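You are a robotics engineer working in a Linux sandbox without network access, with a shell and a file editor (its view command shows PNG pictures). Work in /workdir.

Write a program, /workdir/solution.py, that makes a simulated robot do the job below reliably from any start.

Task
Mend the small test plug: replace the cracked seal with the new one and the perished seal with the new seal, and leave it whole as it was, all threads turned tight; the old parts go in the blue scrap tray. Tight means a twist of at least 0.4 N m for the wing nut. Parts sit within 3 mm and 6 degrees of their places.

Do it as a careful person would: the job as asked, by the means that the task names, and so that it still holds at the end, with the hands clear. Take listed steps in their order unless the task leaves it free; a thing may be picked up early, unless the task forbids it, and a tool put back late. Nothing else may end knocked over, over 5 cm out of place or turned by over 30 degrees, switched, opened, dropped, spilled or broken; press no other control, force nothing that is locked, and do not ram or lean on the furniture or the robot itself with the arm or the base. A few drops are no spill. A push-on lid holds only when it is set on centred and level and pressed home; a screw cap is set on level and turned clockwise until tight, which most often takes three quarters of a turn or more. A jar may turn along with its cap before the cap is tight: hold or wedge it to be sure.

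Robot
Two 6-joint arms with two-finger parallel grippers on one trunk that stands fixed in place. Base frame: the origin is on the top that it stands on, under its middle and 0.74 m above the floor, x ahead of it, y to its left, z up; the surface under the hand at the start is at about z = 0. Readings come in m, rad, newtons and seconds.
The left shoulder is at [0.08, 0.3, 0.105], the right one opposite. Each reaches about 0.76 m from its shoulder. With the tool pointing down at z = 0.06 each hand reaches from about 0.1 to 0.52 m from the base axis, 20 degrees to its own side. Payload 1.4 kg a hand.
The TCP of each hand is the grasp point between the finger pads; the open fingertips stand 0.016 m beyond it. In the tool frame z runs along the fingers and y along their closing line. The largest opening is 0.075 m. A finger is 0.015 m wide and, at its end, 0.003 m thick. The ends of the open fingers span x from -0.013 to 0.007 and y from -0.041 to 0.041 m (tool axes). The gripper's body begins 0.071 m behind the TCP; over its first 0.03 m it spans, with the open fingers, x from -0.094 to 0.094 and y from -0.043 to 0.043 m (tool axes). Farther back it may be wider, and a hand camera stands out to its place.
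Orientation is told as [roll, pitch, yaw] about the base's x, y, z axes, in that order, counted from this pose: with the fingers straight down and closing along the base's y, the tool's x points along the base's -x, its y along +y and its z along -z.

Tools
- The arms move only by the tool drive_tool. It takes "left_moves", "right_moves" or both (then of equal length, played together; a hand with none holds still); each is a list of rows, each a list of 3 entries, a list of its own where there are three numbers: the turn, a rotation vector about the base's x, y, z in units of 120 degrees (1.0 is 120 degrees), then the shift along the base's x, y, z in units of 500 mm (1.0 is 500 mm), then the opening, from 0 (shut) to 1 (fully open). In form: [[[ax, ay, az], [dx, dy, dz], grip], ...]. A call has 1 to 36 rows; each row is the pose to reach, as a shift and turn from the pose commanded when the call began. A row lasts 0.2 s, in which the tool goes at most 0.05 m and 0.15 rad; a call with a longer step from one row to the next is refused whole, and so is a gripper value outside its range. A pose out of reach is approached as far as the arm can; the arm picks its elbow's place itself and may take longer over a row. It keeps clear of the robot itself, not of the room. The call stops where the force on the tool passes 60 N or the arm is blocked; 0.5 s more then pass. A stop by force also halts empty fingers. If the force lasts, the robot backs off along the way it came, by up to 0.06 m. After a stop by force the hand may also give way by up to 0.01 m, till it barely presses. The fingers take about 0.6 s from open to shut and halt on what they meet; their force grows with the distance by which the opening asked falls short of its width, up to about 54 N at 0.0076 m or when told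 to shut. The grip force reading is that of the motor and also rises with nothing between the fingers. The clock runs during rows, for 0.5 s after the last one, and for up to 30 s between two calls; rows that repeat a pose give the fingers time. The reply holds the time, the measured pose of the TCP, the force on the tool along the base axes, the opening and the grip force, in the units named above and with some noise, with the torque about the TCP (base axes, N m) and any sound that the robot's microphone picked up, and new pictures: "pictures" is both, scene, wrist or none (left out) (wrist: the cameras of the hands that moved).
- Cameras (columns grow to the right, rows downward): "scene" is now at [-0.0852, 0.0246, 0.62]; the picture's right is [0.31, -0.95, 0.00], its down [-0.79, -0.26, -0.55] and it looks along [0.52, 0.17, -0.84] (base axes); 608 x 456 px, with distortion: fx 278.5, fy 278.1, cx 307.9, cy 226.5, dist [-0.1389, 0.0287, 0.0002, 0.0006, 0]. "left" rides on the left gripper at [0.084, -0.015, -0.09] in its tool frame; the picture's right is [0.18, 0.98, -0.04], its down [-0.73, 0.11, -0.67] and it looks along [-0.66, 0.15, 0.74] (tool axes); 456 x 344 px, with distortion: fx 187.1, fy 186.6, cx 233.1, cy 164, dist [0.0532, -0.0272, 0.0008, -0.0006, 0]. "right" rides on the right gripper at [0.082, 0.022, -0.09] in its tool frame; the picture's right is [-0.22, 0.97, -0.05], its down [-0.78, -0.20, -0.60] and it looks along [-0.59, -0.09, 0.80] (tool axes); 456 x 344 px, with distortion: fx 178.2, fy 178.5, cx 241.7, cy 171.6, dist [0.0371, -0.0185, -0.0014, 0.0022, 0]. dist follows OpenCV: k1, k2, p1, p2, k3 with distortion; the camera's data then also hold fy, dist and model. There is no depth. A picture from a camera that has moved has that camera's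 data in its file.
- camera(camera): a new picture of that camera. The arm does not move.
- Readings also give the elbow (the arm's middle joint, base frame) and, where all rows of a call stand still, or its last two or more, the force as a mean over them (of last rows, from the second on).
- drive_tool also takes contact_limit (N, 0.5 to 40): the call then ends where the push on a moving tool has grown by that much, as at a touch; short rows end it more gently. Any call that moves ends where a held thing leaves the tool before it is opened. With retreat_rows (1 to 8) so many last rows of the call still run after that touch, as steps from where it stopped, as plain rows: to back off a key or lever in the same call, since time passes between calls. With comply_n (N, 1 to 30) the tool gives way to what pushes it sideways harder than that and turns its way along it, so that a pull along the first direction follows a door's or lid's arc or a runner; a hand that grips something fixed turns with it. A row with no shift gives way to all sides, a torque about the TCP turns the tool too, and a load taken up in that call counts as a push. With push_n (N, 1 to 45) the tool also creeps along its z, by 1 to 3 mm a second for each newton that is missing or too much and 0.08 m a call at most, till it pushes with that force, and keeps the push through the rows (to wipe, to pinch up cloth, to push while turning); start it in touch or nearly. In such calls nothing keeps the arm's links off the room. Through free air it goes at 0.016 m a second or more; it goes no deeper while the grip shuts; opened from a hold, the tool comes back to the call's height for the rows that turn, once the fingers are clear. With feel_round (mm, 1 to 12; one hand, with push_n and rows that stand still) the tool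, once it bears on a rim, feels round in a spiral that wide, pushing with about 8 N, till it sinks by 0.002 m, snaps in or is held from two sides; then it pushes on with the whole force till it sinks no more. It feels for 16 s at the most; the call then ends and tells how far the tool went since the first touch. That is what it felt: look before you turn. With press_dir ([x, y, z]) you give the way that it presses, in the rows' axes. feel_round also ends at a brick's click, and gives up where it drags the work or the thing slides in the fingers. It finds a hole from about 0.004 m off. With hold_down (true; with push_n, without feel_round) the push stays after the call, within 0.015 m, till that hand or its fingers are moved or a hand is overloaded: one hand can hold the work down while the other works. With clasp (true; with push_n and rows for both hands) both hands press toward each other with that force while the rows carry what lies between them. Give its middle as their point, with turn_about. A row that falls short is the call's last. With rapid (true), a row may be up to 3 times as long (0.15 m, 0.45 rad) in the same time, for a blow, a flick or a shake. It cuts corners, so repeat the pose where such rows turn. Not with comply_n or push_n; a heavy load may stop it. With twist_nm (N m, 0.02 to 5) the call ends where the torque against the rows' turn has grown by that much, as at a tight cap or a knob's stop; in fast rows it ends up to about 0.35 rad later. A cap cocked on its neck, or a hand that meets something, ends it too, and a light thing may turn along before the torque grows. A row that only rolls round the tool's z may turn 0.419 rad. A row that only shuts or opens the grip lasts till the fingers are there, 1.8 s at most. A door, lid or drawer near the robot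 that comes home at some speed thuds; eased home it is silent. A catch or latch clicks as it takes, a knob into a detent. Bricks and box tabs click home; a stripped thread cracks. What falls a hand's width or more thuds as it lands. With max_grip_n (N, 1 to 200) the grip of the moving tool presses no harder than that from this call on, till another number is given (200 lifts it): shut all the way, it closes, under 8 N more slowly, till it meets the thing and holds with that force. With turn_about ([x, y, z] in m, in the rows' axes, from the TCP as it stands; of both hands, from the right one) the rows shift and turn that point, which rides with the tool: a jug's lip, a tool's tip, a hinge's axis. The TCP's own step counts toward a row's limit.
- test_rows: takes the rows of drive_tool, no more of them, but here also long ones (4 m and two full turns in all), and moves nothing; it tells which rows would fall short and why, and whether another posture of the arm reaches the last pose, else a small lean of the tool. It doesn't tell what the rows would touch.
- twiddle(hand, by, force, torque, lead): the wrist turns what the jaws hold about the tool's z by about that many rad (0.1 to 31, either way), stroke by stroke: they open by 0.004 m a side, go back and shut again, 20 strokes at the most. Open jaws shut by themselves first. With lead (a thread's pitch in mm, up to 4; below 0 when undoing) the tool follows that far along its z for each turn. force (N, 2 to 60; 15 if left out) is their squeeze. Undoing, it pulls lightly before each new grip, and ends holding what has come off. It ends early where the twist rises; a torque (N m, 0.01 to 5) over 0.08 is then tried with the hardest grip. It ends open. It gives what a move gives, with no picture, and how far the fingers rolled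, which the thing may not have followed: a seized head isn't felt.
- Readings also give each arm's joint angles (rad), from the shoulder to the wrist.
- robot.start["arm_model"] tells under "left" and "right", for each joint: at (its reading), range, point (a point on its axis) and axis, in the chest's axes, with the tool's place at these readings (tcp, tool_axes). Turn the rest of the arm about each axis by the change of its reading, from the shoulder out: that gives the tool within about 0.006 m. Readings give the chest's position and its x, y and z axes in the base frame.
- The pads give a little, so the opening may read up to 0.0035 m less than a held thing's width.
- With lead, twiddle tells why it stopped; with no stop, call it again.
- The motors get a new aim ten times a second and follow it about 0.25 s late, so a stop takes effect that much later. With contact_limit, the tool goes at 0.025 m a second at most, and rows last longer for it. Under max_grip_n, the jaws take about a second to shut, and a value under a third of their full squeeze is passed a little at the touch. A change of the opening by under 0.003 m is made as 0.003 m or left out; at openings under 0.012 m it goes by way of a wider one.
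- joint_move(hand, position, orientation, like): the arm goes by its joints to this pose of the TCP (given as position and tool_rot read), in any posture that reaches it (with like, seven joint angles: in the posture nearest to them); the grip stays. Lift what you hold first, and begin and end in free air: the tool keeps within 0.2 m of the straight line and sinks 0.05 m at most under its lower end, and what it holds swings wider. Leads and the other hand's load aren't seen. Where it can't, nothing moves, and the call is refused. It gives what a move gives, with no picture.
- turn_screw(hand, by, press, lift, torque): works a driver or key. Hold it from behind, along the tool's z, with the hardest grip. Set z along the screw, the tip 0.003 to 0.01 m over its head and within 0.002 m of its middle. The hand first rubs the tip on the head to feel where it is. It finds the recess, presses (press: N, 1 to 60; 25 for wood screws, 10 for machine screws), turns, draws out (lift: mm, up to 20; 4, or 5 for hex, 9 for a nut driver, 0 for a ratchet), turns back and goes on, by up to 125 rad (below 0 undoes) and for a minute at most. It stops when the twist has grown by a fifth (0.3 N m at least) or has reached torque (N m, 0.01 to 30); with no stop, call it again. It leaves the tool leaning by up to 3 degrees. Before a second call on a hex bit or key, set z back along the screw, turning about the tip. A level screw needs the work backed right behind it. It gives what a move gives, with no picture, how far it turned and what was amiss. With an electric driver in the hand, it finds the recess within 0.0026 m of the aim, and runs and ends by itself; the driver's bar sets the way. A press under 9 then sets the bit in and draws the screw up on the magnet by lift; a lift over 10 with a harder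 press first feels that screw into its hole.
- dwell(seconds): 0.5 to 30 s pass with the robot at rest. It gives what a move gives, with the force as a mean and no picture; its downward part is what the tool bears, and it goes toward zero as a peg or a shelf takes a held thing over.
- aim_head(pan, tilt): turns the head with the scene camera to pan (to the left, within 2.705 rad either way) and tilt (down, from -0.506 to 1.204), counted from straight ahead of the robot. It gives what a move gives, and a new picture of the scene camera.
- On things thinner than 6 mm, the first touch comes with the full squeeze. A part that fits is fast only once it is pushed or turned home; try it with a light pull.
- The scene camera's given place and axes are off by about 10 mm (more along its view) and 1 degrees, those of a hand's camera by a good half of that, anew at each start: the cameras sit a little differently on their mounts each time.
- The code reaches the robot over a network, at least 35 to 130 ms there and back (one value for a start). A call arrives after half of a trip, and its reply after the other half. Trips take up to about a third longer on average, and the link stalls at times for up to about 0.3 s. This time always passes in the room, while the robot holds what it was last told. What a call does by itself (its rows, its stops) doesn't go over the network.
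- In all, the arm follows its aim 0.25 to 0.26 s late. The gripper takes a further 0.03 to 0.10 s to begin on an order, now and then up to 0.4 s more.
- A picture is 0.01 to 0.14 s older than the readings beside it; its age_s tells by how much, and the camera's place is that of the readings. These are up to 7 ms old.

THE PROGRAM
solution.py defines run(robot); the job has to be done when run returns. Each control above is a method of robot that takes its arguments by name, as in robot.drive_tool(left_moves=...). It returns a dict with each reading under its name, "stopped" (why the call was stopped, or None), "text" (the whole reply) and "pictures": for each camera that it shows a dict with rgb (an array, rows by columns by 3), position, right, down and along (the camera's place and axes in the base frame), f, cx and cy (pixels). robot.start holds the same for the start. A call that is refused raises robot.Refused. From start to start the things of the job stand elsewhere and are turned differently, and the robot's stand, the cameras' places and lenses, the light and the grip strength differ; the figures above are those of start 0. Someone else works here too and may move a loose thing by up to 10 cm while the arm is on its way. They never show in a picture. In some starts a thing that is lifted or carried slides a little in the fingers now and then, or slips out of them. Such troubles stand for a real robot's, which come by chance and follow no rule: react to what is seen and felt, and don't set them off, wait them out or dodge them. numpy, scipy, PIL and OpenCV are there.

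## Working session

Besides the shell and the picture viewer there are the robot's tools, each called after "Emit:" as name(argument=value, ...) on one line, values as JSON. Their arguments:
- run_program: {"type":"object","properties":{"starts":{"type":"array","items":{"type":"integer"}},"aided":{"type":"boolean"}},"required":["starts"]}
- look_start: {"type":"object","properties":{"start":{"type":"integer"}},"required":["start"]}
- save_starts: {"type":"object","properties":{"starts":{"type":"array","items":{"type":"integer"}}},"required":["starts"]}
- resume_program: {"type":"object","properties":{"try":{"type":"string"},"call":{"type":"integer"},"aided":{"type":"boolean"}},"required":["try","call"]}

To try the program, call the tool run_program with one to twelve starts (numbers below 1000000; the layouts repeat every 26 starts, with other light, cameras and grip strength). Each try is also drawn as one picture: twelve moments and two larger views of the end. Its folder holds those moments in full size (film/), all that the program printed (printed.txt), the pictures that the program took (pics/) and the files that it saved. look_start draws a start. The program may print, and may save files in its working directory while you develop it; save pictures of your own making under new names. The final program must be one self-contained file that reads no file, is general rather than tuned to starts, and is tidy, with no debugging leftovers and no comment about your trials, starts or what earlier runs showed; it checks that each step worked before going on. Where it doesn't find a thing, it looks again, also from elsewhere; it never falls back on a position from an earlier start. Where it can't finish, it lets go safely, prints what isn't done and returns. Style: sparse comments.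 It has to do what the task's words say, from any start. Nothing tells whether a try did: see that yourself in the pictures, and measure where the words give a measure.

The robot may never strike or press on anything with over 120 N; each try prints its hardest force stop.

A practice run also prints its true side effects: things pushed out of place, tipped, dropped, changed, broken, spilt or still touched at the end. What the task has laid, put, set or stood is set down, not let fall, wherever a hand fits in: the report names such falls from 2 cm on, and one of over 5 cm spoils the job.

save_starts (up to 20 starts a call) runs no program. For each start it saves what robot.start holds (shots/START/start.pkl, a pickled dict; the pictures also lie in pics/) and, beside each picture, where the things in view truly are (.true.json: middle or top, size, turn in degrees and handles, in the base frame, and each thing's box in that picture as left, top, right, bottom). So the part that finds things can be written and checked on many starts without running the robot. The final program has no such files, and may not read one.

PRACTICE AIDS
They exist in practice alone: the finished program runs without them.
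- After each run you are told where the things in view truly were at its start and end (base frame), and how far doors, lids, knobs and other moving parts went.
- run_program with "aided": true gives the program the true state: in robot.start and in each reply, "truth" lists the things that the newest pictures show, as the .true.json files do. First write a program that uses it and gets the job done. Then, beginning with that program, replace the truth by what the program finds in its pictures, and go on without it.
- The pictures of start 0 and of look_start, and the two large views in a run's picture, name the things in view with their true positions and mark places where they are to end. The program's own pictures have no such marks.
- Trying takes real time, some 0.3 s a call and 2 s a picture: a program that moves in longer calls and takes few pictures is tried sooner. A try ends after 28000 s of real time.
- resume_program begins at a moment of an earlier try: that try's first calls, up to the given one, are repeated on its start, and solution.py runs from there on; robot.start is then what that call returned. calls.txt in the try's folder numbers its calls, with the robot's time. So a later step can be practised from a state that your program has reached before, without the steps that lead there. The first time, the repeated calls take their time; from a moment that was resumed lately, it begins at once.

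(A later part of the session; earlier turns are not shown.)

```bash
cd /workdir; mkdir -p tools view; cat > tools/summ.py <<'E'
import json,pickle,sys,numpy as np
for s in range(40):
    T=json.load(open(f'shots/{s}/pics/000_scene.true.json'))['things']
    st=pickle.load(open(f'shots/{s}/start.pkl','rb'))
    print('---',s,'head',st['head pan, tilt'],'L',st['left_position'],st['left_tool_rot'],'R',st['right_position'],st['right_tool_rot'])
    out=[]
    for t in sorted(T,key=lambda t:t['name']):
        if t['name'] in('blue scrap tray inside',): continue
        if t['name'] in ('yellow spacer','pressure plate','wing nut'):
            out.append(f"{t['name']} {t['size']} {t['yaw']} {t['foot_top_z']}")
        elif t['name'] in ('cracked seal','perished seal'):
            out.append(f"{t['name']} {t['centre'][2]}")
        else: out.append(f"{t['name']} {t.get('centre')} {t.get('size','')} {t.get('yaw','')} {t.get('foot_top_z','')}")
    print('   '+' | '.join(out))
E
python3 tools/summ.py
python3 -c "
import pickle,numpy as np,cv2
for k in range(3):
    ims=[pickle.load(open(f'shots/{s}/start.pkl','rb'))['pictures']['scene']['rgb'] for s in range(k*9,k*9+9)]
    m=np.vstack([np.hstack(ims[i*3:i*3+3]) for i in range(3)])
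    cv2.imwrite(f'view/m{k}.png',m[:,:,::-1])
im=pickle.load(open(f'shots/0/start.pkl','rb'))['pictures']['scene']['rgb']
cv2.imwrite('view/a.png',cv2.resize(im[50:300,240:560,::-1],None,fx=5,fy=5,interpolation=cv2.INTER_CUBIC))
"
```

```text
--- 0 head [0.318, 0.988] L [0.3974, 0.2964, 0.1289] [-0.005, 0.021, 0.001] R [0.3045, -0.2963, 0.1766] [0.01, -0.475, -0.009]
   blue scrap tray [0.436, 0.279, 0.016] [0.17, 0.113, 0.031] -158.0 [0.0, 0.031] | cracked seal 0.07 | leaflet [0.475, -0.131, 0.137] [0.433, 0.199, 0.273] -136.0 [0.0, 0.274] | new seal [0.264, 0.053, 0.007]    | new seal [0.204, 0.156, 0.007]    | perished seal 0.093 | pressure plate [0.053, 0.053, 0.011] -139.0 [0.1, 0.11] | test plug body [0.318, 0.148, 0.081] [0.053, 0.051, 0.098] -139.0 [0.032, 0.13] | wing nut [0.061, 0.032, 0.034] -139.0 [0.11, 0.144] | yellow spacer [0.051, 0.051, 0.011] -139.0 [0.076, 0.087]
--- 1 head [0.012, 1.058] L [0.399, 0.2958, 0.1082] [-0.007, 0.014, 0.0] R [0.3983, -0.296, 0.1186] [0.005, 0.035, 0.0]
   blue scrap tray [0.286, 0.266, 0.016] [0.174, 0.121, 0.032] -42.0 [0.0, 0.032] | cracked seal 0.07 | leaflet [0.602, 0.013, 0.13] [0.412, 0.189, 0.26] -104.0 [0.0, 0.26] | new seal [0.213, 0.065, 0.007]    | new seal [0.264, -0.287, 0.007]    | perished seal 0.094 | pressure plate [0.053, 0.053, 0.011] -85.0 [0.101, 0.111] | test plug body [0.351, -0.013, 0.081] [0.053, 0.052, 0.099] -85.0 [0.032, 0.13] | wing nut [0.061, 0.032, 0.034] -85.0 [0.111, 0.145] | yellow spacer [0.051, 0.051, 0.011] -85.0 [0.077, 0.087]
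--- 2 head [0.394, 0.906] L [0.3981, 0.2963, 0.1148] [-0.005, 0.016, 0.0] R [0.3945, -0.2961, 0.122] [0.007, 0.042, 0.009]
   blue scrap tray [0.617, 0.311, 0.013] [0.165, 0.114, 0.031] -125.0 [-0.003, 0.028] | cracked seal 0.06 | leaflet [0.554, -0.038, 0.121] [0.393, 0.18, 0.248] -127.0 [-0.003, 0.245] | new seal [0.265, 0.261, 0.003]    | new seal [0.142, 0.155, 0.003]    | perished seal 0.081 | pressure plate [0.048, 0.048, 0.01] -131.0 [0.087, 0.097] | test plug body [0.383, 0.119, 0.07] [0.048, 0.046, 0.088] -131.0 [0.025, 0.114] | wing nut [0.055, 0.029, 0.03] -131.0 [0.096, 0.127] | yellow spacer [0.046, 0.046, 0.01] -131.0 [0.066, 0.075]
--- 3 head [0.138, 0.899] L [0.3963, 0.296, 0.1097] [-0.005, 0.026, -0.002] R [0.3996, -0.2961, 0.1158] [0.007, 0.028, 0.0]
   blue scrap tray [0.264, 0.313, 0.014] [0.161, 0.128, 0.03] -92.0 [-0.001, 0.029] | cracked seal 0.066 | leaflet [0.637, -0.024, 0.129] [0.413, 0.19, 0.261] -83.0 [-0.001, 0.26] | new seal [0.39, -0.228, 0.005]    | new seal [0.436, -0.117, 0.005]    | perished seal 0.089 | pressure plate [0.051, 0.051, 0.01] -86.0 [0.096, 0.106] | test plug body [0.358, 0.043, 0.077] [0.051, 0.05, 0.095] -86.0 [0.029, 0.124] | wing nut [0.059, 0.031, 0.033] -86.0 [0.106, 0.139] | yellow spacer [0.049, 0.049, 0.01] -86.0 [0.073, 0.083]
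--- 4 head [0.356, 0.983] L [0.3983, 0.2962, 0.1121] [-0.004, 0.018, 0.0] R [0.3982, -0.296, 0.1183] [0.007, 0.032, 0.0]
   blue scrap tray [0.361, 0.349, 0.006] [0.159, 0.119, 0.031] -99.0 [-0.01, 0.021] | cracked seal 0.053 | leaflet [0.663, -0.017, 0.134] [0.455, 0.208, 0.287] -96.0 [-0.01, 0.277] | new seal [0.463, 0.063, -0.004]    | new seal [0.176, -0.215, -0.004]    | perished seal 0.074 | pressure plate [0.047, 0.047, 0.009] -96.0 [0.08, 0.089] | test plug body [0.385, 0.042, 0.063] [0.047, 0.046, 0.088] -96.0 [0.019, 0.107] | wing nut [0.055, 0.028, 0.03] -96.0 [0.089, 0.12] | yellow spacer [0.045, 0.045, 0.009] -96.0 [0.059, 0.068]
--- 5 head [0.627, 1.03] L [0.398, 0.2959, 0.1118] [-0.009, 0.018, 0.0] R [0.3881, -0.2204, 0.1189] [0.0, 0.035, 0.0]
   blue scrap tray [0.509, 0.336, 0.012] [0.17, 0.113, 0.032] -139.0 [-0.004, 0.028] | cracked seal 0.059 | leaflet [0.609, 0.014, 0.132] [0.429, 0.197, 0.271] -142.0 [-0.004, 0.267] | new seal [0.222, 0.022, 0.002]    | new seal [0.453, 0.094, 0.002]    | perished seal 0.08 | pressure plate [0.048, 0.048, 0.01] -140.0 [0.086, 0.096] | test plug body [0.36, 0.186, 0.069] [0.048, 0.046, 0.088] -140.0 [0.025, 0.113] | wing nut [0.055, 0.029, 0.03] -140.0 [0.096, 0.126] | yellow spacer [0.046, 0.046, 0.01] -140.0 [0.065, 0.074]
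--- 6 head [0.22, 0.838] L [0.3974, 0.2956, 0.1117] [-0.007, 0.02, -0.002] R [0.3986, -0.296, 0.1184] [0.007, 0.031, 0.0]
   blue scrap tray [0.447, 0.388, 0.012] [0.158, 0.115, 0.029] -98.0 [-0.002, 0.027] | cracked seal 0.062 | leaflet [0.621, 0.066, 0.129] [0.415, 0.19, 0.262] -134.0 [-0.002, 0.26] | new seal [0.265, 0.181, 0.004]    | new seal [0.308, -0.103, 0.004]    | perished seal 0.084 | pressure plate [0.049, 0.049, 0.01] -129.0 [0.09, 0.099] | test plug body [0.37, 0.166, 0.072] [0.049, 0.047, 0.09] -129.0 [0.027, 0.117] | wing nut [0.056, 0.029, 0.031] -129.0 [0.099, 0.131] | yellow spacer [0.047, 0.047, 0.01] -128.0 [0.068, 0.078]
--- 7 head [-0.009, 1.007] L [0.3975, 0.2962, 0.1122] [-0.005, 0.019, 0.002] R [0.3993, -0.2968, 0.1181] [0.003, 0.028, -0.003]
   blue scrap tray [0.317, 0.249, 0.004] [0.167, 0.115, 0.028] -51.0 [-0.01, 0.019] | cracked seal 0.053 | leaflet [0.657, -0.091, 0.129] [0.438, 0.201, 0.277] -91.0 [-0.01, 0.267] | new seal [0.291, -0.065, -0.004]    | new seal [0.51, -0.302, -0.004]    | perished seal 0.074 | pressure plate [0.047, 0.047, 0.009] -84.0 [0.08, 0.089] | test plug body [0.382, -0.048, 0.063] [0.047, 0.046, 0.088] -84.0 [0.019, 0.106] | wing nut [0.055, 0.028, 0.03] -84.0 [0.089, 0.119] | yellow spacer [0.045, 0.045, 0.009] -84.0 [0.059, 0.068]
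--- 8 head [0.096, 0.993] L [0.3964, 0.2959, 0.1198] [-0.007, 0.025, 0.0] R [0.3879, -0.2207, 0.1263] [0.0, 0.031, 0.0]
   blue scrap tray [0.583, 0.009, 0.014] [0.17, 0.124, 0.031] -140.0 [-0.001, 0.03] | cracked seal 0.06 | leaflet [0.377, -0.35, 0.124] [0.396, 0.182, 0.25] -174.0 [-0.001, 0.249] | new seal [0.119, 0.059, 0.005]    | new seal [0.343, 0.052, 0.005]    | perished seal 0.081 | pressure plate [0.046, 0.046, 0.009] -175.0 [0.086, 0.096] | test plug body [0.344, -0.061, 0.07] [0.046, 0.045, 0.086] -175.0 [0.026, 0.113] | wing nut [0.054, 0.028, 0.03] -175.0 [0.096, 0.125] | yellow spacer [0.045, 0.045, 0.009] -175.0 [0.066, 0.075]
--- 9 head [0.066, 0.869] L [0.3993, 0.2965, 0.1174] [-0.005, 0.014, 0.002] R [0.3065, -0.2966, 0.1245] [0.005, 0.024, -0.002]
   blue scrap tray [0.494, 0.347, 0.013] [0.167, 0.119, 0.031] -125.0 [-0.002, 0.029] | cracked seal 0.06 | leaflet [0.537, -0.043, 0.123] [0.396, 0.182, 0.25] -128.0 [-0.002, 0.248] | new seal [0.155, 0.229, 0.004]    | new seal [0.371, 0.049, 0.004]    | perished seal 0.081 | pressure plate [0.047, 0.047, 0.009] -129.0 [0.087, 0.096] | test plug body [0.296, 0.165, 0.069] [0.047, 0.046, 0.087] -129.0 [0.026, 0.113] | wing nut [0.055, 0.028, 0.03] -129.0 [0.096, 0.126] | yellow spacer [0.045, 0.045, 0.009] -129.0 [0.066, 0.075]
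--- 10 head [0.161, 0.745] L [0.3962, 0.2963, 0.1122] [-0.007, 0.026, -0.002] R [0.3983, -0.2959, 0.1184] [0.004, 0.031, -0.014]
   blue scrap tray [0.269, 0.33, 0.014] [0.164, 0.12, 0.029] -105.0 [0.0, 0.029] | cracked seal 0.071 | leaflet [0.561, 0.058, 0.124] [0.392, 0.18, 0.248] -93.0 [0.0, 0.248] | new seal [0.4, -0.029, 0.007]    | new seal [0.375, -0.294, 0.007]    | perished seal 0.096 | pressure plate [0.054, 0.054, 0.011] -84.0 [0.102, 0.113] | test plug body [0.343, 0.064, 0.082] [0.054, 0.053, 0.1] -84.0 [0.032, 0.132] | wing nut [0.063, 0.032, 0.034] -84.0 [0.113, 0.148] | yellow spacer [0.052, 0.052, 0.011] -84.0 [0.078, 0.089]
--- 11 head [0.157, 1.065] L [0.3966, 0.2964, 0.1257] [-0.005, 0.026, 0.0] R [0.389, -0.2205, 0.126] [-0.002, 0.033, 0.0]
   blue scrap tray [0.457, 0.373, 0.005] [0.179, 0.121, 0.028] -132.0 [-0.009, 0.019] | cracked seal 0.057 | leaflet [0.649, 0.043, 0.119] [0.404, 0.185, 0.255] -141.0 [-0.009, 0.247] | new seal [0.227, 0.035, -0.002]    | new seal [0.327, 0.054, -0.002]    | perished seal 0.079 | pressure plate [0.049, 0.049, 0.01] -141.0 [0.085, 0.095] | test plug body [0.356, 0.214, 0.067] [0.049, 0.048, 0.092] -141.0 [0.021, 0.113] | wing nut [0.057, 0.03, 0.032] -141.0 [0.095, 0.126] | yellow spacer [0.047, 0.047, 0.01] -141.0 [0.063, 0.073]
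--- 12 head [0.0, 0.972] L [0.3964, 0.2958, 0.1037] [-0.009, 0.019, -0.002] R [0.3987, -0.2962, 0.1169] [0.007, 0.028, 0.0]
   blue scrap tray [0.346, 0.21, 0.006] [0.169, 0.12, 0.032] -59.0 [-0.009, 0.022] | cracked seal 0.059 | leaflet [0.651, -0.055, 0.126] [0.429, 0.197, 0.271] -90.0 [-0.009, 0.262] | new seal [0.445, -0.213, -0.003]    | new seal [0.233, -0.048, -0.003]    | perished seal 0.082 | pressure plate [0.051, 0.051, 0.01] -83.0 [0.088, 0.098] | test plug body [0.366, -0.055, 0.069] [0.051, 0.05, 0.095] -83.0 [0.021, 0.117] | wing nut [0.06, 0.031, 0.033] -83.0 [0.098, 0.131] | yellow spacer [0.049, 0.049, 0.01] -83.0 [0.065, 0.075]
--- 13 head [0.599, 0.972] L [0.3987, 0.2955, 0.1044] [-0.007, 0.014, -0.002] R [0.3861, -0.2213, 0.1258] [-0.001, 0.039, 0.0]
   blue scrap tray [0.419, 0.367, 0.012] [0.172, 0.129, 0.032] -122.0 [-0.003, 0.028] | cracked seal 0.059 | leaflet [0.578, 0.06, 0.126] [0.41, 0.188, 0.259] -130.0 [-0.003, 0.255] | new seal [0.306, 0.137, 0.003]    | new seal [0.224, 0.23, 0.003]    | perished seal 0.081 | pressure plate [0.047, 0.047, 0.009] -137.0 [0.087, 0.096] | test plug body [0.357, 0.206, 0.069] [0.047, 0.046, 0.088] -137.0 [0.025, 0.113] | wing nut [0.055, 0.028, 0.03] -137.0 [0.096, 0.126] | yellow spacer [0.046, 0.046, 0.009] -137.0 [0.065, 0.075]
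--- 14 head [0.637, 1.094] L [0.3974, 0.2961, 0.1184] [-0.005, 0.021, 0.0] R [0.3058, -0.2964, 0.1256] [0.007, 0.019, 0.002]
   blue scrap tray [0.54, 0.369, 0.013] [0.178, 0.126, 0.031] -175.0 [-0.002, 0.028] | cracked seal 0.065 | leaflet [0.526, -0.077, 0.125] [0.402, 0.184, 0.254] -130.0 [-0.002, 0.252] | new seal [0.111, 0.101, 0.004]    | new seal [0.25, 0.146, 0.004]    | perished seal 0.087 | pressure plate [0.051, 0.051, 0.01] -140.0 [0.093, 0.104] | test plug body [0.394, 0.139, 0.075] [0.051, 0.049, 0.094] -140.0 [0.028, 0.122] | wing nut [0.059, 0.03, 0.032] -140.0 [0.104, 0.136] | yellow spacer [0.049, 0.049, 0.01] -140.0 [0.071, 0.081]
--- 15 head [0.124, 1.025] L [0.3992, 0.2962, 0.1185] [-0.005, 0.012, 0.002] R [0.3063, -0.2968, 0.1251] [0.006, 0.023, 0.002]
   blue scrap tray [0.536, 0.299, 0.006] [0.172, 0.121, 0.029] -104.0 [-0.009, 0.02] | cracked seal 0.053 | leaflet [0.496, -0.048, 0.115] [0.393, 0.18, 0.248] -135.0 [-0.009, 0.239] | new seal [0.139, 0.259, -0.003]    | new seal [0.456, 0.187, -0.003]    | perished seal 0.074 | pressure plate [0.047, 0.047, 0.009] -137.0 [0.08, 0.089] | test plug body [0.318, 0.131, 0.063] [0.047, 0.046, 0.088] -137.0 [0.019, 0.107] | wing nut [0.055, 0.028, 0.03] -137.0 [0.089, 0.12] | yellow spacer [0.045, 0.045, 0.009] -137.0 [0.059, 0.068]
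--- 16 head [0.01, 1.025] L [0.3978, 0.2958, 0.112] [-0.007, 0.017, 0.0] R [0.3985, -0.2955, 0.1185] [0.007, 0.033, -0.002]
   blue scrap tray [0.398, 0.237, 0.009] [0.162, 0.127, 0.032] -48.0 [-0.007, 0.026] | cracked seal 0.057 | leaflet [0.648, -0.124, 0.135] [0.449, 0.206, 0.283] -80.0 [-0.007, 0.277] | new seal [0.201, -0.116, 0.0]    | new seal [0.475, -0.189, 0.0]    | perished seal 0.079 | pressure plate [0.048, 0.048, 0.01] -87.0 [0.085, 0.094] | test plug body [0.356, -0.034, 0.067] [0.048, 0.047, 0.09] -87.0 [0.022, 0.112] | wing nut [0.056, 0.029, 0.031] -87.0 [0.094, 0.125] | yellow spacer [0.046, 0.046, 0.01] -87.0 [0.063, 0.073]
--- 17 head [0.375, 0.934] L [0.3985, 0.2958, 0.1059] [-0.009, 0.016, 0.0] R [0.399, -0.2958, 0.1155] [0.007, 0.028, 0.0]
   blue scrap tray [0.495, 0.377, 0.013] [0.174, 0.115, 0.032] -84.0 [-0.003, 0.029] | cracked seal 0.064 | leaflet [0.542, 0.01, 0.136] [0.441, 0.202, 0.279] -137.0 [-0.003, 0.276] | new seal [0.293, -0.007, 0.004]    | new seal [0.224, 0.17, 0.004]    | perished seal 0.086 | pressure plate [0.05, 0.05, 0.01] -130.0 [0.093, 0.103] | test plug body [0.378, 0.142, 0.074] [0.05, 0.049, 0.094] -130.0 [0.027, 0.121] | wing nut [0.059, 0.03, 0.032] -130.0 [0.103, 0.135] | yellow spacer [0.048, 0.048, 0.01] -130.0 [0.07, 0.08]
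--- 18 head [-0.021, 0.726] L [0.4, 0.2956, 0.1009] [-0.009, 0.01, -0.002] R [0.3883, -0.2206, 0.1186] [0.0, 0.037, 0.0]
   blue scrap tray [0.56, 0.314, 0.007] [0.163, 0.121, 0.031] -162.0 [-0.008, 0.022] | cracked seal 0.056 | leaflet [0.619, 0.02, 0.127] [0.428, 0.196, 0.271] -145.0 [-0.008, 0.262] | new seal [0.299, -0.01, -0.002]    | new seal [0.34, 0.066, -0.002]    | perished seal 0.078 | pressure plate [0.049, 0.049, 0.01] -139.0 [0.084, 0.093] | test plug body [0.392, 0.216, 0.066] [0.049, 0.047, 0.09] -139.0 [0.021, 0.111] | wing nut [0.056, 0.029, 0.031] -139.0 [0.093, 0.124] | yellow spacer [0.047, 0.047, 0.01] -139.0 [0.062, 0.072]
--- 19 head [0.55, 0.969] L [0.3982, 0.2963, 0.1498] [-0.005, 0.016, 0.0] R [0.3881, -0.2193, 0.1264] [0.005, 0.012, 0.0]
   blue scrap tray [0.59, 0.418, 0.006] [0.167, 0.128, 0.031] -136.0 [-0.01, 0.021] | cracked seal 0.056 | leaflet [0.516, 0.029, 0.117] [0.4, 0.184, 0.253] -156.0 [-0.01, 0.243] | new seal [0.292, 0.157, -0.003]    | new seal [0.11, 0.091, -0.003]    | perished seal 0.078 | pressure plate [0.049, 0.049, 0.01] -141.0 [0.084, 0.094] | test plug body [0.38, 0.236, 0.066] [0.049, 0.048, 0.092] -141.0 [0.02, 0.112] | wing nut [0.057, 0.03, 0.032] -141.0 [0.094, 0.126] | yellow spacer [0.047, 0.047, 0.01] -141.0 [0.062, 0.072]
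--- 20 head [0.042, 1.004] L [0.3059, 0.2963, 0.1272] [-0.009, 0.014, -0.002] R [0.3979, -0.2961, 0.1192] [0.005, 0.035, 0.0]
   blue scrap tray [0.258, 0.166, 0.005] [0.16, 0.125, 0.028] -34.0 [-0.009, 0.019] | cracked seal 0.062 | leaflet [0.573, 0.175, 0.133] [0.451, 0.207, 0.285] -45.0 [-0.009, 0.276] | new seal [0.347, -0.214, -0.002]    | new seal [0.454, -0.064, -0.002]    | perished seal 0.086 | pressure plate [0.053, 0.053, 0.011] -44.0 [0.092, 0.103] | test plug body [0.34, -0.037, 0.073] [0.053, 0.052, 0.099] -44.0 [0.023, 0.122] | wing nut [0.062, 0.032, 0.034] -44.0 [0.103, 0.137] | yellow spacer [0.051, 0.051, 0.011] -44.0 [0.068, 0.079]
--- 21 head [0.857, 0.871] L [0.3984, 0.296, 0.1166] [-0.009, 0.017, -0.007] R [0.2998, -0.2426, 0.125] [0.0, 0.023, -0.012]
   blue scrap tray [0.555, 0.395, 0.011] [0.167, 0.113, 0.03] -151.0 [-0.004, 0.026] | cracked seal 0.066 | leaflet [0.599, 0.07, 0.135] [0.44, 0.202, 0.278] -136.0 [-0.004, 0.274] | new seal [0.226, 0.249, 0.003]    | new seal [0.464, 0.243, 0.003]    | perished seal 0.09 | pressure plate [0.053, 0.053, 0.011] -137.0 [0.097, 0.108] | test plug body [0.338, 0.228, 0.077] [0.053, 0.052, 0.098] -137.0 [0.028, 0.126] | wing nut [0.061, 0.032, 0.034] -137.0 [0.108, 0.141] | yellow spacer [0.051, 0.051, 0.011] -137.0 [0.073, 0.084]
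--- 22 head [-0.077, 1.042] L [0.3971, 0.2959, 0.1083] [-0.007, 0.019, 0.0] R [0.4004, -0.2964, 0.1158] [0.005, 0.023, 0.0]
   blue scrap tray [0.275, 0.121, 0.01] [0.159, 0.125, 0.032] -84.0 [-0.006, 0.026] | cracked seal 0.057 | leaflet [0.61, 0.073, 0.121] [0.402, 0.184, 0.254] -86.0 [-0.006, 0.248] | new seal [0.288, -0.132, 0.0]    | new seal [0.488, -0.142, 0.0]    | perished seal 0.078 | pressure plate [0.047, 0.047, 0.009] -85.0 [0.084, 0.094] | test plug body [0.388, -0.072, 0.067] [0.047, 0.046, 0.088] -85.0 [0.023, 0.111] | wing nut [0.055, 0.028, 0.03] -85.0 [0.094, 0.124] | yellow spacer [0.046, 0.046, 0.009] -85.0 [0.063, 0.072]
--- 23 head [0.194, 0.979] L [0.3988, 0.2959, 0.1116] [-0.005, 0.016, 0.0] R [0.3977, -0.2959, 0.1186] [0.007, 0.035, 0.0]
   blue scrap tray [0.228, 0.238, 0.009] [0.16, 0.123, 0.03] -63.0 [-0.006, 0.024] | cracked seal 0.065 | leaflet [0.585, 0.019, 0.125] [0.412, 0.189, 0.26] -91.0 [-0.006, 0.255] | new seal [0.262, -0.148, 0.001]    | new seal [0.269, -0.267, 0.001]    | perished seal 0.09 | pressure plate [0.054, 0.054, 0.011] -83.0 [0.096, 0.107] | test plug body [0.315, -0.017, 0.076] [0.054, 0.052, 0.1] -83.0 [0.027, 0.126] | wing nut [0.062, 0.032, 0.034] -83.0 [0.107, 0.142] | yellow spacer [0.052, 0.052, 0.011] -83.0 [0.072, 0.083]
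--- 24 head [0.571, 0.819] L [0.3985, 0.2964, 0.1272] [-0.005, 0.019, 0.0] R [0.306, -0.2986, 0.1776] [-0.011, -0.478, 0.021]
   blue scrap tray [0.465, 0.39, 0.014] [0.175, 0.115, 0.03] -134.0 [-0.001, 0.029] | cracked seal 0.062 | leaflet [0.373, -0.077, 0.129] [0.411, 0.188, 0.26] -142.0 [-0.001, 0.258] | new seal [0.14, 0.182, 0.005]    | new seal [0.192, 0.057, 0.005]    | perished seal 0.084 | pressure plate [0.048, 0.048, 0.01] -134.0 [0.09, 0.1] | test plug body [0.246, 0.186, 0.072] [0.048, 0.047, 0.09] -134.0 [0.028, 0.117] | wing nut [0.056, 0.029, 0.031] -134.0 [0.1, 0.131] | yellow spacer [0.046, 0.046, 0.01] -134.0 [0.068, 0.078]
--- 25 head [0.26, 0.866] L [0.3979, 0.2961, 0.1119] [-0.007, 0.017, 0.0] R [0.3886, -0.22, 0.118] [0.002, 0.033, -0.002]
   blue scrap tray [0.547, 0.371, 0.012] [0.177, 0.127, 0.03] -157.0 [-0.003, 0.027] | cracked seal 0.06 | leaflet [0.628, 0.021, 0.138] [0.447, 0.205, 0.282] -142.0 [-0.003, 0.279] | new seal [0.248, 0.249, 0.003]    | new seal [0.323, 0.096, 0.003]    | perished seal 0.082 | pressure plate [0.048, 0.048, 0.01] -141.0 [0.088, 0.097] | test plug body [0.401, 0.169, 0.07] [0.048, 0.047, 0.09] -141.0 [0.026, 0.115] | wing nut [0.056, 0.029, 0.031] -141.0 [0.097, 0.128] | yellow spacer [0.046, 0.046, 0.01] -141.0 [0.066, 0.076]
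--- 26 head [0.637, 1.019] L [0.3975, 0.2961, 0.1289] [-0.005, 0.021, 0.002] R [0.3044, -0.2964, 0.1765] [0.009, -0.475, -0.007]
   blue scrap tray [0.436, 0.279, 0.016] [0.17, 0.113, 0.031] -158.0 [0.0, 0.031] | cracked seal 0.07 | leaflet [0.476, -0.13, 0.137] [0.433, 0.199, 0.273] -136.0 [0.0, 0.274] | new seal [0.264, 0.053, 0.007]    | new seal [0.204, 0.156, 0.007]    | perished seal 0.094 | pressure plate [0.053, 0.053, 0.011] -139.0 [0.1, 0.111] | test plug body [0.318, 0.148, 0.081] [0.053, 0.051, 0.098] -139.0 [0.032, 0.13] | wing nut [0.061, 0.032, 0.034] -139.0 [0.111, 0.145] | yellow spacer [0.051, 0.051, 0.011] -138.0 [0.077, 0.087]
--- 27 head [0.065, 0.981] L [0.3993, 0.296, 0.1082] [-0.007, 0.014, 0.0] R [0.3979, -0.2961, 0.1184] [0.005, 0.035, 0.0]
   blue scrap tray [0.286, 0.266, 0.016] [0.174, 0.121, 0.032] -42.0 [0.0, 0.032] | cracked seal 0.07 | leaflet [0.602, 0.013, 0.13] [0.412, 0.189, 0.26] -104.0 [0.0, 0.26] | new seal [0.213, 0.065, 0.007]    | new seal [0.264, -0.287, 0.007]    | perished seal 0.094 | pressure plate [0.053, 0.053, 0.011] -85.0 [0.101, 0.111] | test plug body [0.351, -0.013, 0.081] [0.053, 0.052, 0.099] -85.0 [0.032, 0.13] | wing nut [0.061, 0.032, 0.034] -85.0 [0.111, 0.145] | yellow spacer [0.051, 0.051, 0.011] -85.0 [0.077, 0.087]
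--- 28 head [0.185, 0.96] L [0.3983, 0.2962, 0.1149] [-0.005, 0.016, 0.0] R [0.3945, -0.2962, 0.122] [0.007, 0.042, 0.008]
   blue scrap tray [0.617, 0.311, 0.013] [0.165, 0.114, 0.031] -125.0 [-0.003, 0.028] | cracked seal 0.06 | leaflet [0.554, -0.038, 0.121] [0.393, 0.18, 0.248] -127.0 [-0.003, 0.245] | new seal [0.265, 0.261, 0.003]    | new seal [0.142, 0.155, 0.003]    | perished seal 0.081 | pressure plate [0.048, 0.048, 0.01] -131.0 [0.087, 0.097] | test plug body [0.383, 0.119, 0.07] [0.048, 0.046, 0.088] -131.0 [0.025, 0.114] | wing nut [0.055, 0.029, 0.03] -131.0 [0.096, 0.127] | yellow spacer [0.046, 0.046, 0.01] -131.0 [0.066, 0.075]
--- 29 head [0.14, 1.091] L [0.3961, 0.2961, 0.1093] [-0.005, 0.026, -0.002] R [0.3995, -0.2961, 0.1159] [0.007, 0.028, 0.0]
   blue scrap tray [0.264, 0.313, 0.014] [0.161, 0.128, 0.03] -92.0 [-0.001, 0.029] | cracked seal 0.066 | leaflet [0.637, -0.024, 0.129] [0.413, 0.19, 0.261] -83.0 [-0.001, 0.26] | new seal [0.39, -0.228, 0.005]    | new seal [0.436, -0.117, 0.005]    | perished seal 0.089 | pressure plate [0.051, 0.051, 0.01] -86.0 [0.096, 0.106] | test plug body [0.358, 0.043, 0.077] [0.051, 0.05, 0.095] -86.0 [0.029, 0.124] | wing nut [0.059, 0.031, 0.033] -86.0 [0.106, 0.139] | yellow spacer [0.049, 0.049, 0.01] -86.0 [0.073, 0.083]
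--- 30 head [0.276, 1.122] L [0.3981, 0.2962, 0.1122] [-0.003, 0.017, 0.0] R [0.3983, -0.2959, 0.1183] [0.007, 0.031, 0.0]
   blue scrap tray [0.361, 0.349, 0.006] [0.159, 0.119, 0.031] -99.0 [-0.01, 0.021] | cracked seal 0.053 | leaflet [0.663, -0.017, 0.134] [0.455, 0.208, 0.287] -96.0 [-0.01, 0.277] | new seal [0.463, 0.063, -0.004]    | new seal [0.176, -0.215, -0.004]    | perished seal 0.074 | pressure plate [0.047, 0.047, 0.009] -96.0 [0.08, 0.089] | test plug body [0.385, 0.042, 0.063] [0.047, 0.046, 0.088] -96.0 [0.019, 0.107] | wing nut [0.055, 0.028, 0.03] -96.0 [0.089, 0.12] | yellow spacer [0.045, 0.045, 0.009] -96.0 [0.059, 0.068]
--- 31 head [0.518, 0.876] L [0.3979, 0.296, 0.1119] [-0.009, 0.018, 0.0] R [0.3883, -0.2203, 0.1185] [0.0, 0.035, 0.0]
   blue scrap tray [0.509, 0.336, 0.012] [0.17, 0.113, 0.032] -139.0 [-0.004, 0.028] | cracked seal 0.059 | leaflet [0.609, 0.014, 0.132] [0.429, 0.197, 0.271] -142.0 [-0.004, 0.267] | new seal [0.222, 0.022, 0.002]    | new seal [0.453, 0.094, 0.002]    | perished seal 0.08 | pressure plate [0.048, 0.048, 0.01] -140.0 [0.086, 0.096] | test plug body [0.36, 0.186, 0.069] [0.048, 0.046, 0.088] -140.0 [0.025, 0.113] | wing nut [0.055, 0.029, 0.03] -140.0 [0.096, 0.126] | yellow spacer [0.046, 0.046, 0.01] -140.0 [0.065, 0.074]
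--- 32 head [0.145, 0.937] L [0.3977, 0.2958, 0.112] [-0.007, 0.019, -0.002] R [0.3986, -0.2959, 0.1184] [0.007, 0.031, 0.0]
   blue scrap tray [0.447, 0.388, 0.012] [0.158, 0.115, 0.029] -98.0 [-0.002, 0.027] | cracked seal 0.062 | leaflet [0.621, 0.066, 0.129] [0.415, 0.19, 0.262] -134.0 [-0.002, 0.26] | new seal [0.265, 0.181, 0.004]    | new seal [0.308, -0.103, 0.004]    | perished seal 0.084 | pressure plate [0.049, 0.049, 0.01] -129.0 [0.09, 0.099] | test plug body [0.37, 0.166, 0.072] [0.049, 0.047, 0.09] -129.0 [0.027, 0.117] | wing nut [0.056, 0.029, 0.031] -129.0 [0.099, 0.131] | yellow spacer [0.047, 0.047, 0.01] -128.0 [0.068, 0.078]
--- 33 head [0.007, 0.951] L [0.3978, 0.2961, 0.1122] [-0.005, 0.019, 0.002] R [0.3992, -0.2968, 0.1184] [0.003, 0.028, -0.004]
   blue scrap tray [0.317, 0.249, 0.004] [0.167, 0.115, 0.028] -51.0 [-0.01, 0.019] | cracked seal 0.053 | leaflet [0.657, -0.091, 0.129] [0.438, 0.201, 0.277] -91.0 [-0.01, 0.267] | new seal [0.291, -0.065, -0.004]    | new seal [0.51, -0.302, -0.004]    | perished seal 0.074 | pressure plate [0.047, 0.047, 0.009] -84.0 [0.08, 0.089] | test plug body [0.382, -0.048, 0.063] [0.047, 0.046, 0.088] -84.0 [0.019, 0.106] | wing nut [0.055, 0.028, 0.03] -84.0 [0.089, 0.119] | yellow spacer [0.045, 0.045, 0.009] -84.0 [0.059, 0.068]
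--- 34 head [0.033, 0.995] L [0.3965, 0.2956, 0.1199] [-0.007, 0.025, 0.0] R [0.388, -0.2204, 0.1262] [0.0, 0.031, 0.0]
   blue scrap tray [0.583, 0.009, 0.014] [0.17, 0.124, 0.031] -140.0 [-0.001, 0.03] | cracked seal 0.06 | leaflet [0.377, -0.35, 0.124] [0.396, 0.182, 0.25] -174.0 [-0.001, 0.249] | new seal [0.119, 0.059, 0.005]    | new seal [0.343, 0.052, 0.005]    | perished seal 0.081 | pressure plate [0.046, 0.046, 0.009] -175.0 [0.086, 0.096] | test plug body [0.344, -0.061, 0.07] [0.046, 0.045, 0.086] -175.0 [0.026, 0.113] | wing nut [0.054, 0.028, 0.03] -175.0 [0.096, 0.125] | yellow spacer [0.045, 0.045, 0.009] -175.0 [0.066, 0.075]
--- 35 head [0.456, 0.946] L [0.3994, 0.2964, 0.1175] [-0.005, 0.014, 0.002] R [0.3065, -0.2967, 0.1246] [0.005, 0.025, -0.002]
   blue scrap tray [0.494, 0.347, 0.013] [0.167, 0.119, 0.031] -125.0 [-0.002, 0.029] | cracked seal 0.06 | leaflet [0.537, -0.043, 0.123] [0.396, 0.182, 0.25] -128.0 [-0.002, 0.248] | new seal [0.155, 0.229, 0.004]    | new seal [0.371, 0.049, 0.004]    | perished seal 0.081 | pressure plate [0.047, 0.047, 0.009] -129.0 [0.087, 0.096] | test plug body [0.296, 0.165, 0.069] [0.047, 0.046, 0.087] -129.0 [0.026, 0.113] | wing nut [0.055, 0.028, 0.03] -129.0 [0.096, 0.126] | yellow spacer [0.045, 0.045, 0.009] -129.0 [0.066, 0.075]
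--- 36 head [0.26, 0.96] L [0.3961, 0.2963, 0.1121] [-0.007, 0.026, -0.002] R [0.3982, -0.2958, 0.1182] [0.003, 0.031, -0.014]
   blue scrap tray [0.269, 0.33, 0.014] [0.164, 0.12, 0.029] -105.0 [0.0, 0.029] | cracked seal 0.071 | leaflet [0.561, 0.058, 0.124] [0.392, 0.18, 0.248] -93.0 [0.0, 0.248] | new seal [0.4, -0.029, 0.007]    | new seal [0.375, -0.294, 0.007]    | perished seal 0.096 | pressure plate [0.054, 0.054, 0.011] -84.0 [0.102, 0.113] | test plug body [0.343, 0.064, 0.082] [0.054, 0.053, 0.1] -84.0 [0.032, 0.132] | wing nut [0.063, 0.032, 0.034] -84.0 [0.113, 0.148] | yellow spacer [0.052, 0.052, 0.011] -84.0 [0.078, 0.089]
--- 37 head [0.258, 0.998] L [0.3964, 0.2964, 0.1255] [-0.005, 0.026, 0.0] R [0.3889, -0.2203, 0.126] [-0.002, 0.033, 0.0]
   blue scrap tray [0.457, 0.373, 0.005] [0.179, 0.121, 0.028] -132.0 [-0.009, 0.019] | cracked seal 0.057 | leaflet [0.649, 0.043, 0.119] [0.404, 0.185, 0.255] -141.0 [-0.009, 0.247] | new seal [0.227, 0.035, -0.002]    | new seal [0.327, 0.054, -0.002]    | perished seal 0.079 | pressure plate [0.049, 0.049, 0.01] -141.0 [0.085, 0.095] | test plug body [0.356, 0.214, 0.067] [0.049, 0.048, 0.092] -141.0 [0.021, 0.113] | wing nut [0.057, 0.03, 0.032] -141.0 [0.095, 0.126] | yellow spacer [0.047, 0.047, 0.01] -141.0 [0.063, 0.073]
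--- 38 head [0.045, 1.03] L [0.3964, 0.2958, 0.1038] [-0.007, 0.023, -0.002] R [0.3984, -0.2963, 0.1166] [0.007, 0.028, 0.0]
   blue scrap tray [0.346, 0.21, 0.006] [0.169, 0.12, 0.032] -59.0 [-0.009, 0.022] | cracked seal 0.059 | leaflet [0.651, -0.055, 0.126] [0.429, 0.197, 0.271] -90.0 [-0.009, 0.262] | new seal [0.445, -0.213, -0.003]    | new seal [0.233, -0.048, -0.003]    | perished seal 0.082 | pressure plate [0.051, 0.051, 0.01] -83.0 [0.088, 0.098] | test plug body [0.366, -0.055, 0.069] [0.051, 0.05, 0.095] -83.0 [0.021, 0.117] | wing nut [0.06, 0.031, 0.033] -83.0 [0.098, 0.131] | yellow spacer [0.049, 0.049, 0.01] -83.0 [0.065, 0.075]
--- 39 head [0.646, 0.923] L [0.399, 0.2957, 0.1043] [-0.007, 0.014, -0.002] R [0.3862, -0.2212, 0.1259] [-0.002, 0.039, 0.0]
   blue scrap tray [0.419, 0.367, 0.012] [0.172, 0.129, 0.032] -122.0 [-0.003, 0.028] | cracked seal 0.059 | leaflet [0.578, 0.06, 0.126] [0.41, 0.188, 0.259] -130.0 [-0.003, 0.255] | new seal [0.306, 0.137, 0.003]    | new seal [0.224, 0.23, 0.003]    | perished seal 0.081 | pressure plate [0.047, 0.047, 0.009] -137.0 [0.087, 0.096] | test plug body [0.357, 0.206, 0.069] [0.047, 0.046, 0.088] -137.0 [0.025, 0.113] | wing nut [0.055, 0.028, 0.03] -137.0 [0.096, 0.126] | yellow spacer [0.046, 0.046, 0.009] -137.0 [0.065, 0.075]
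```

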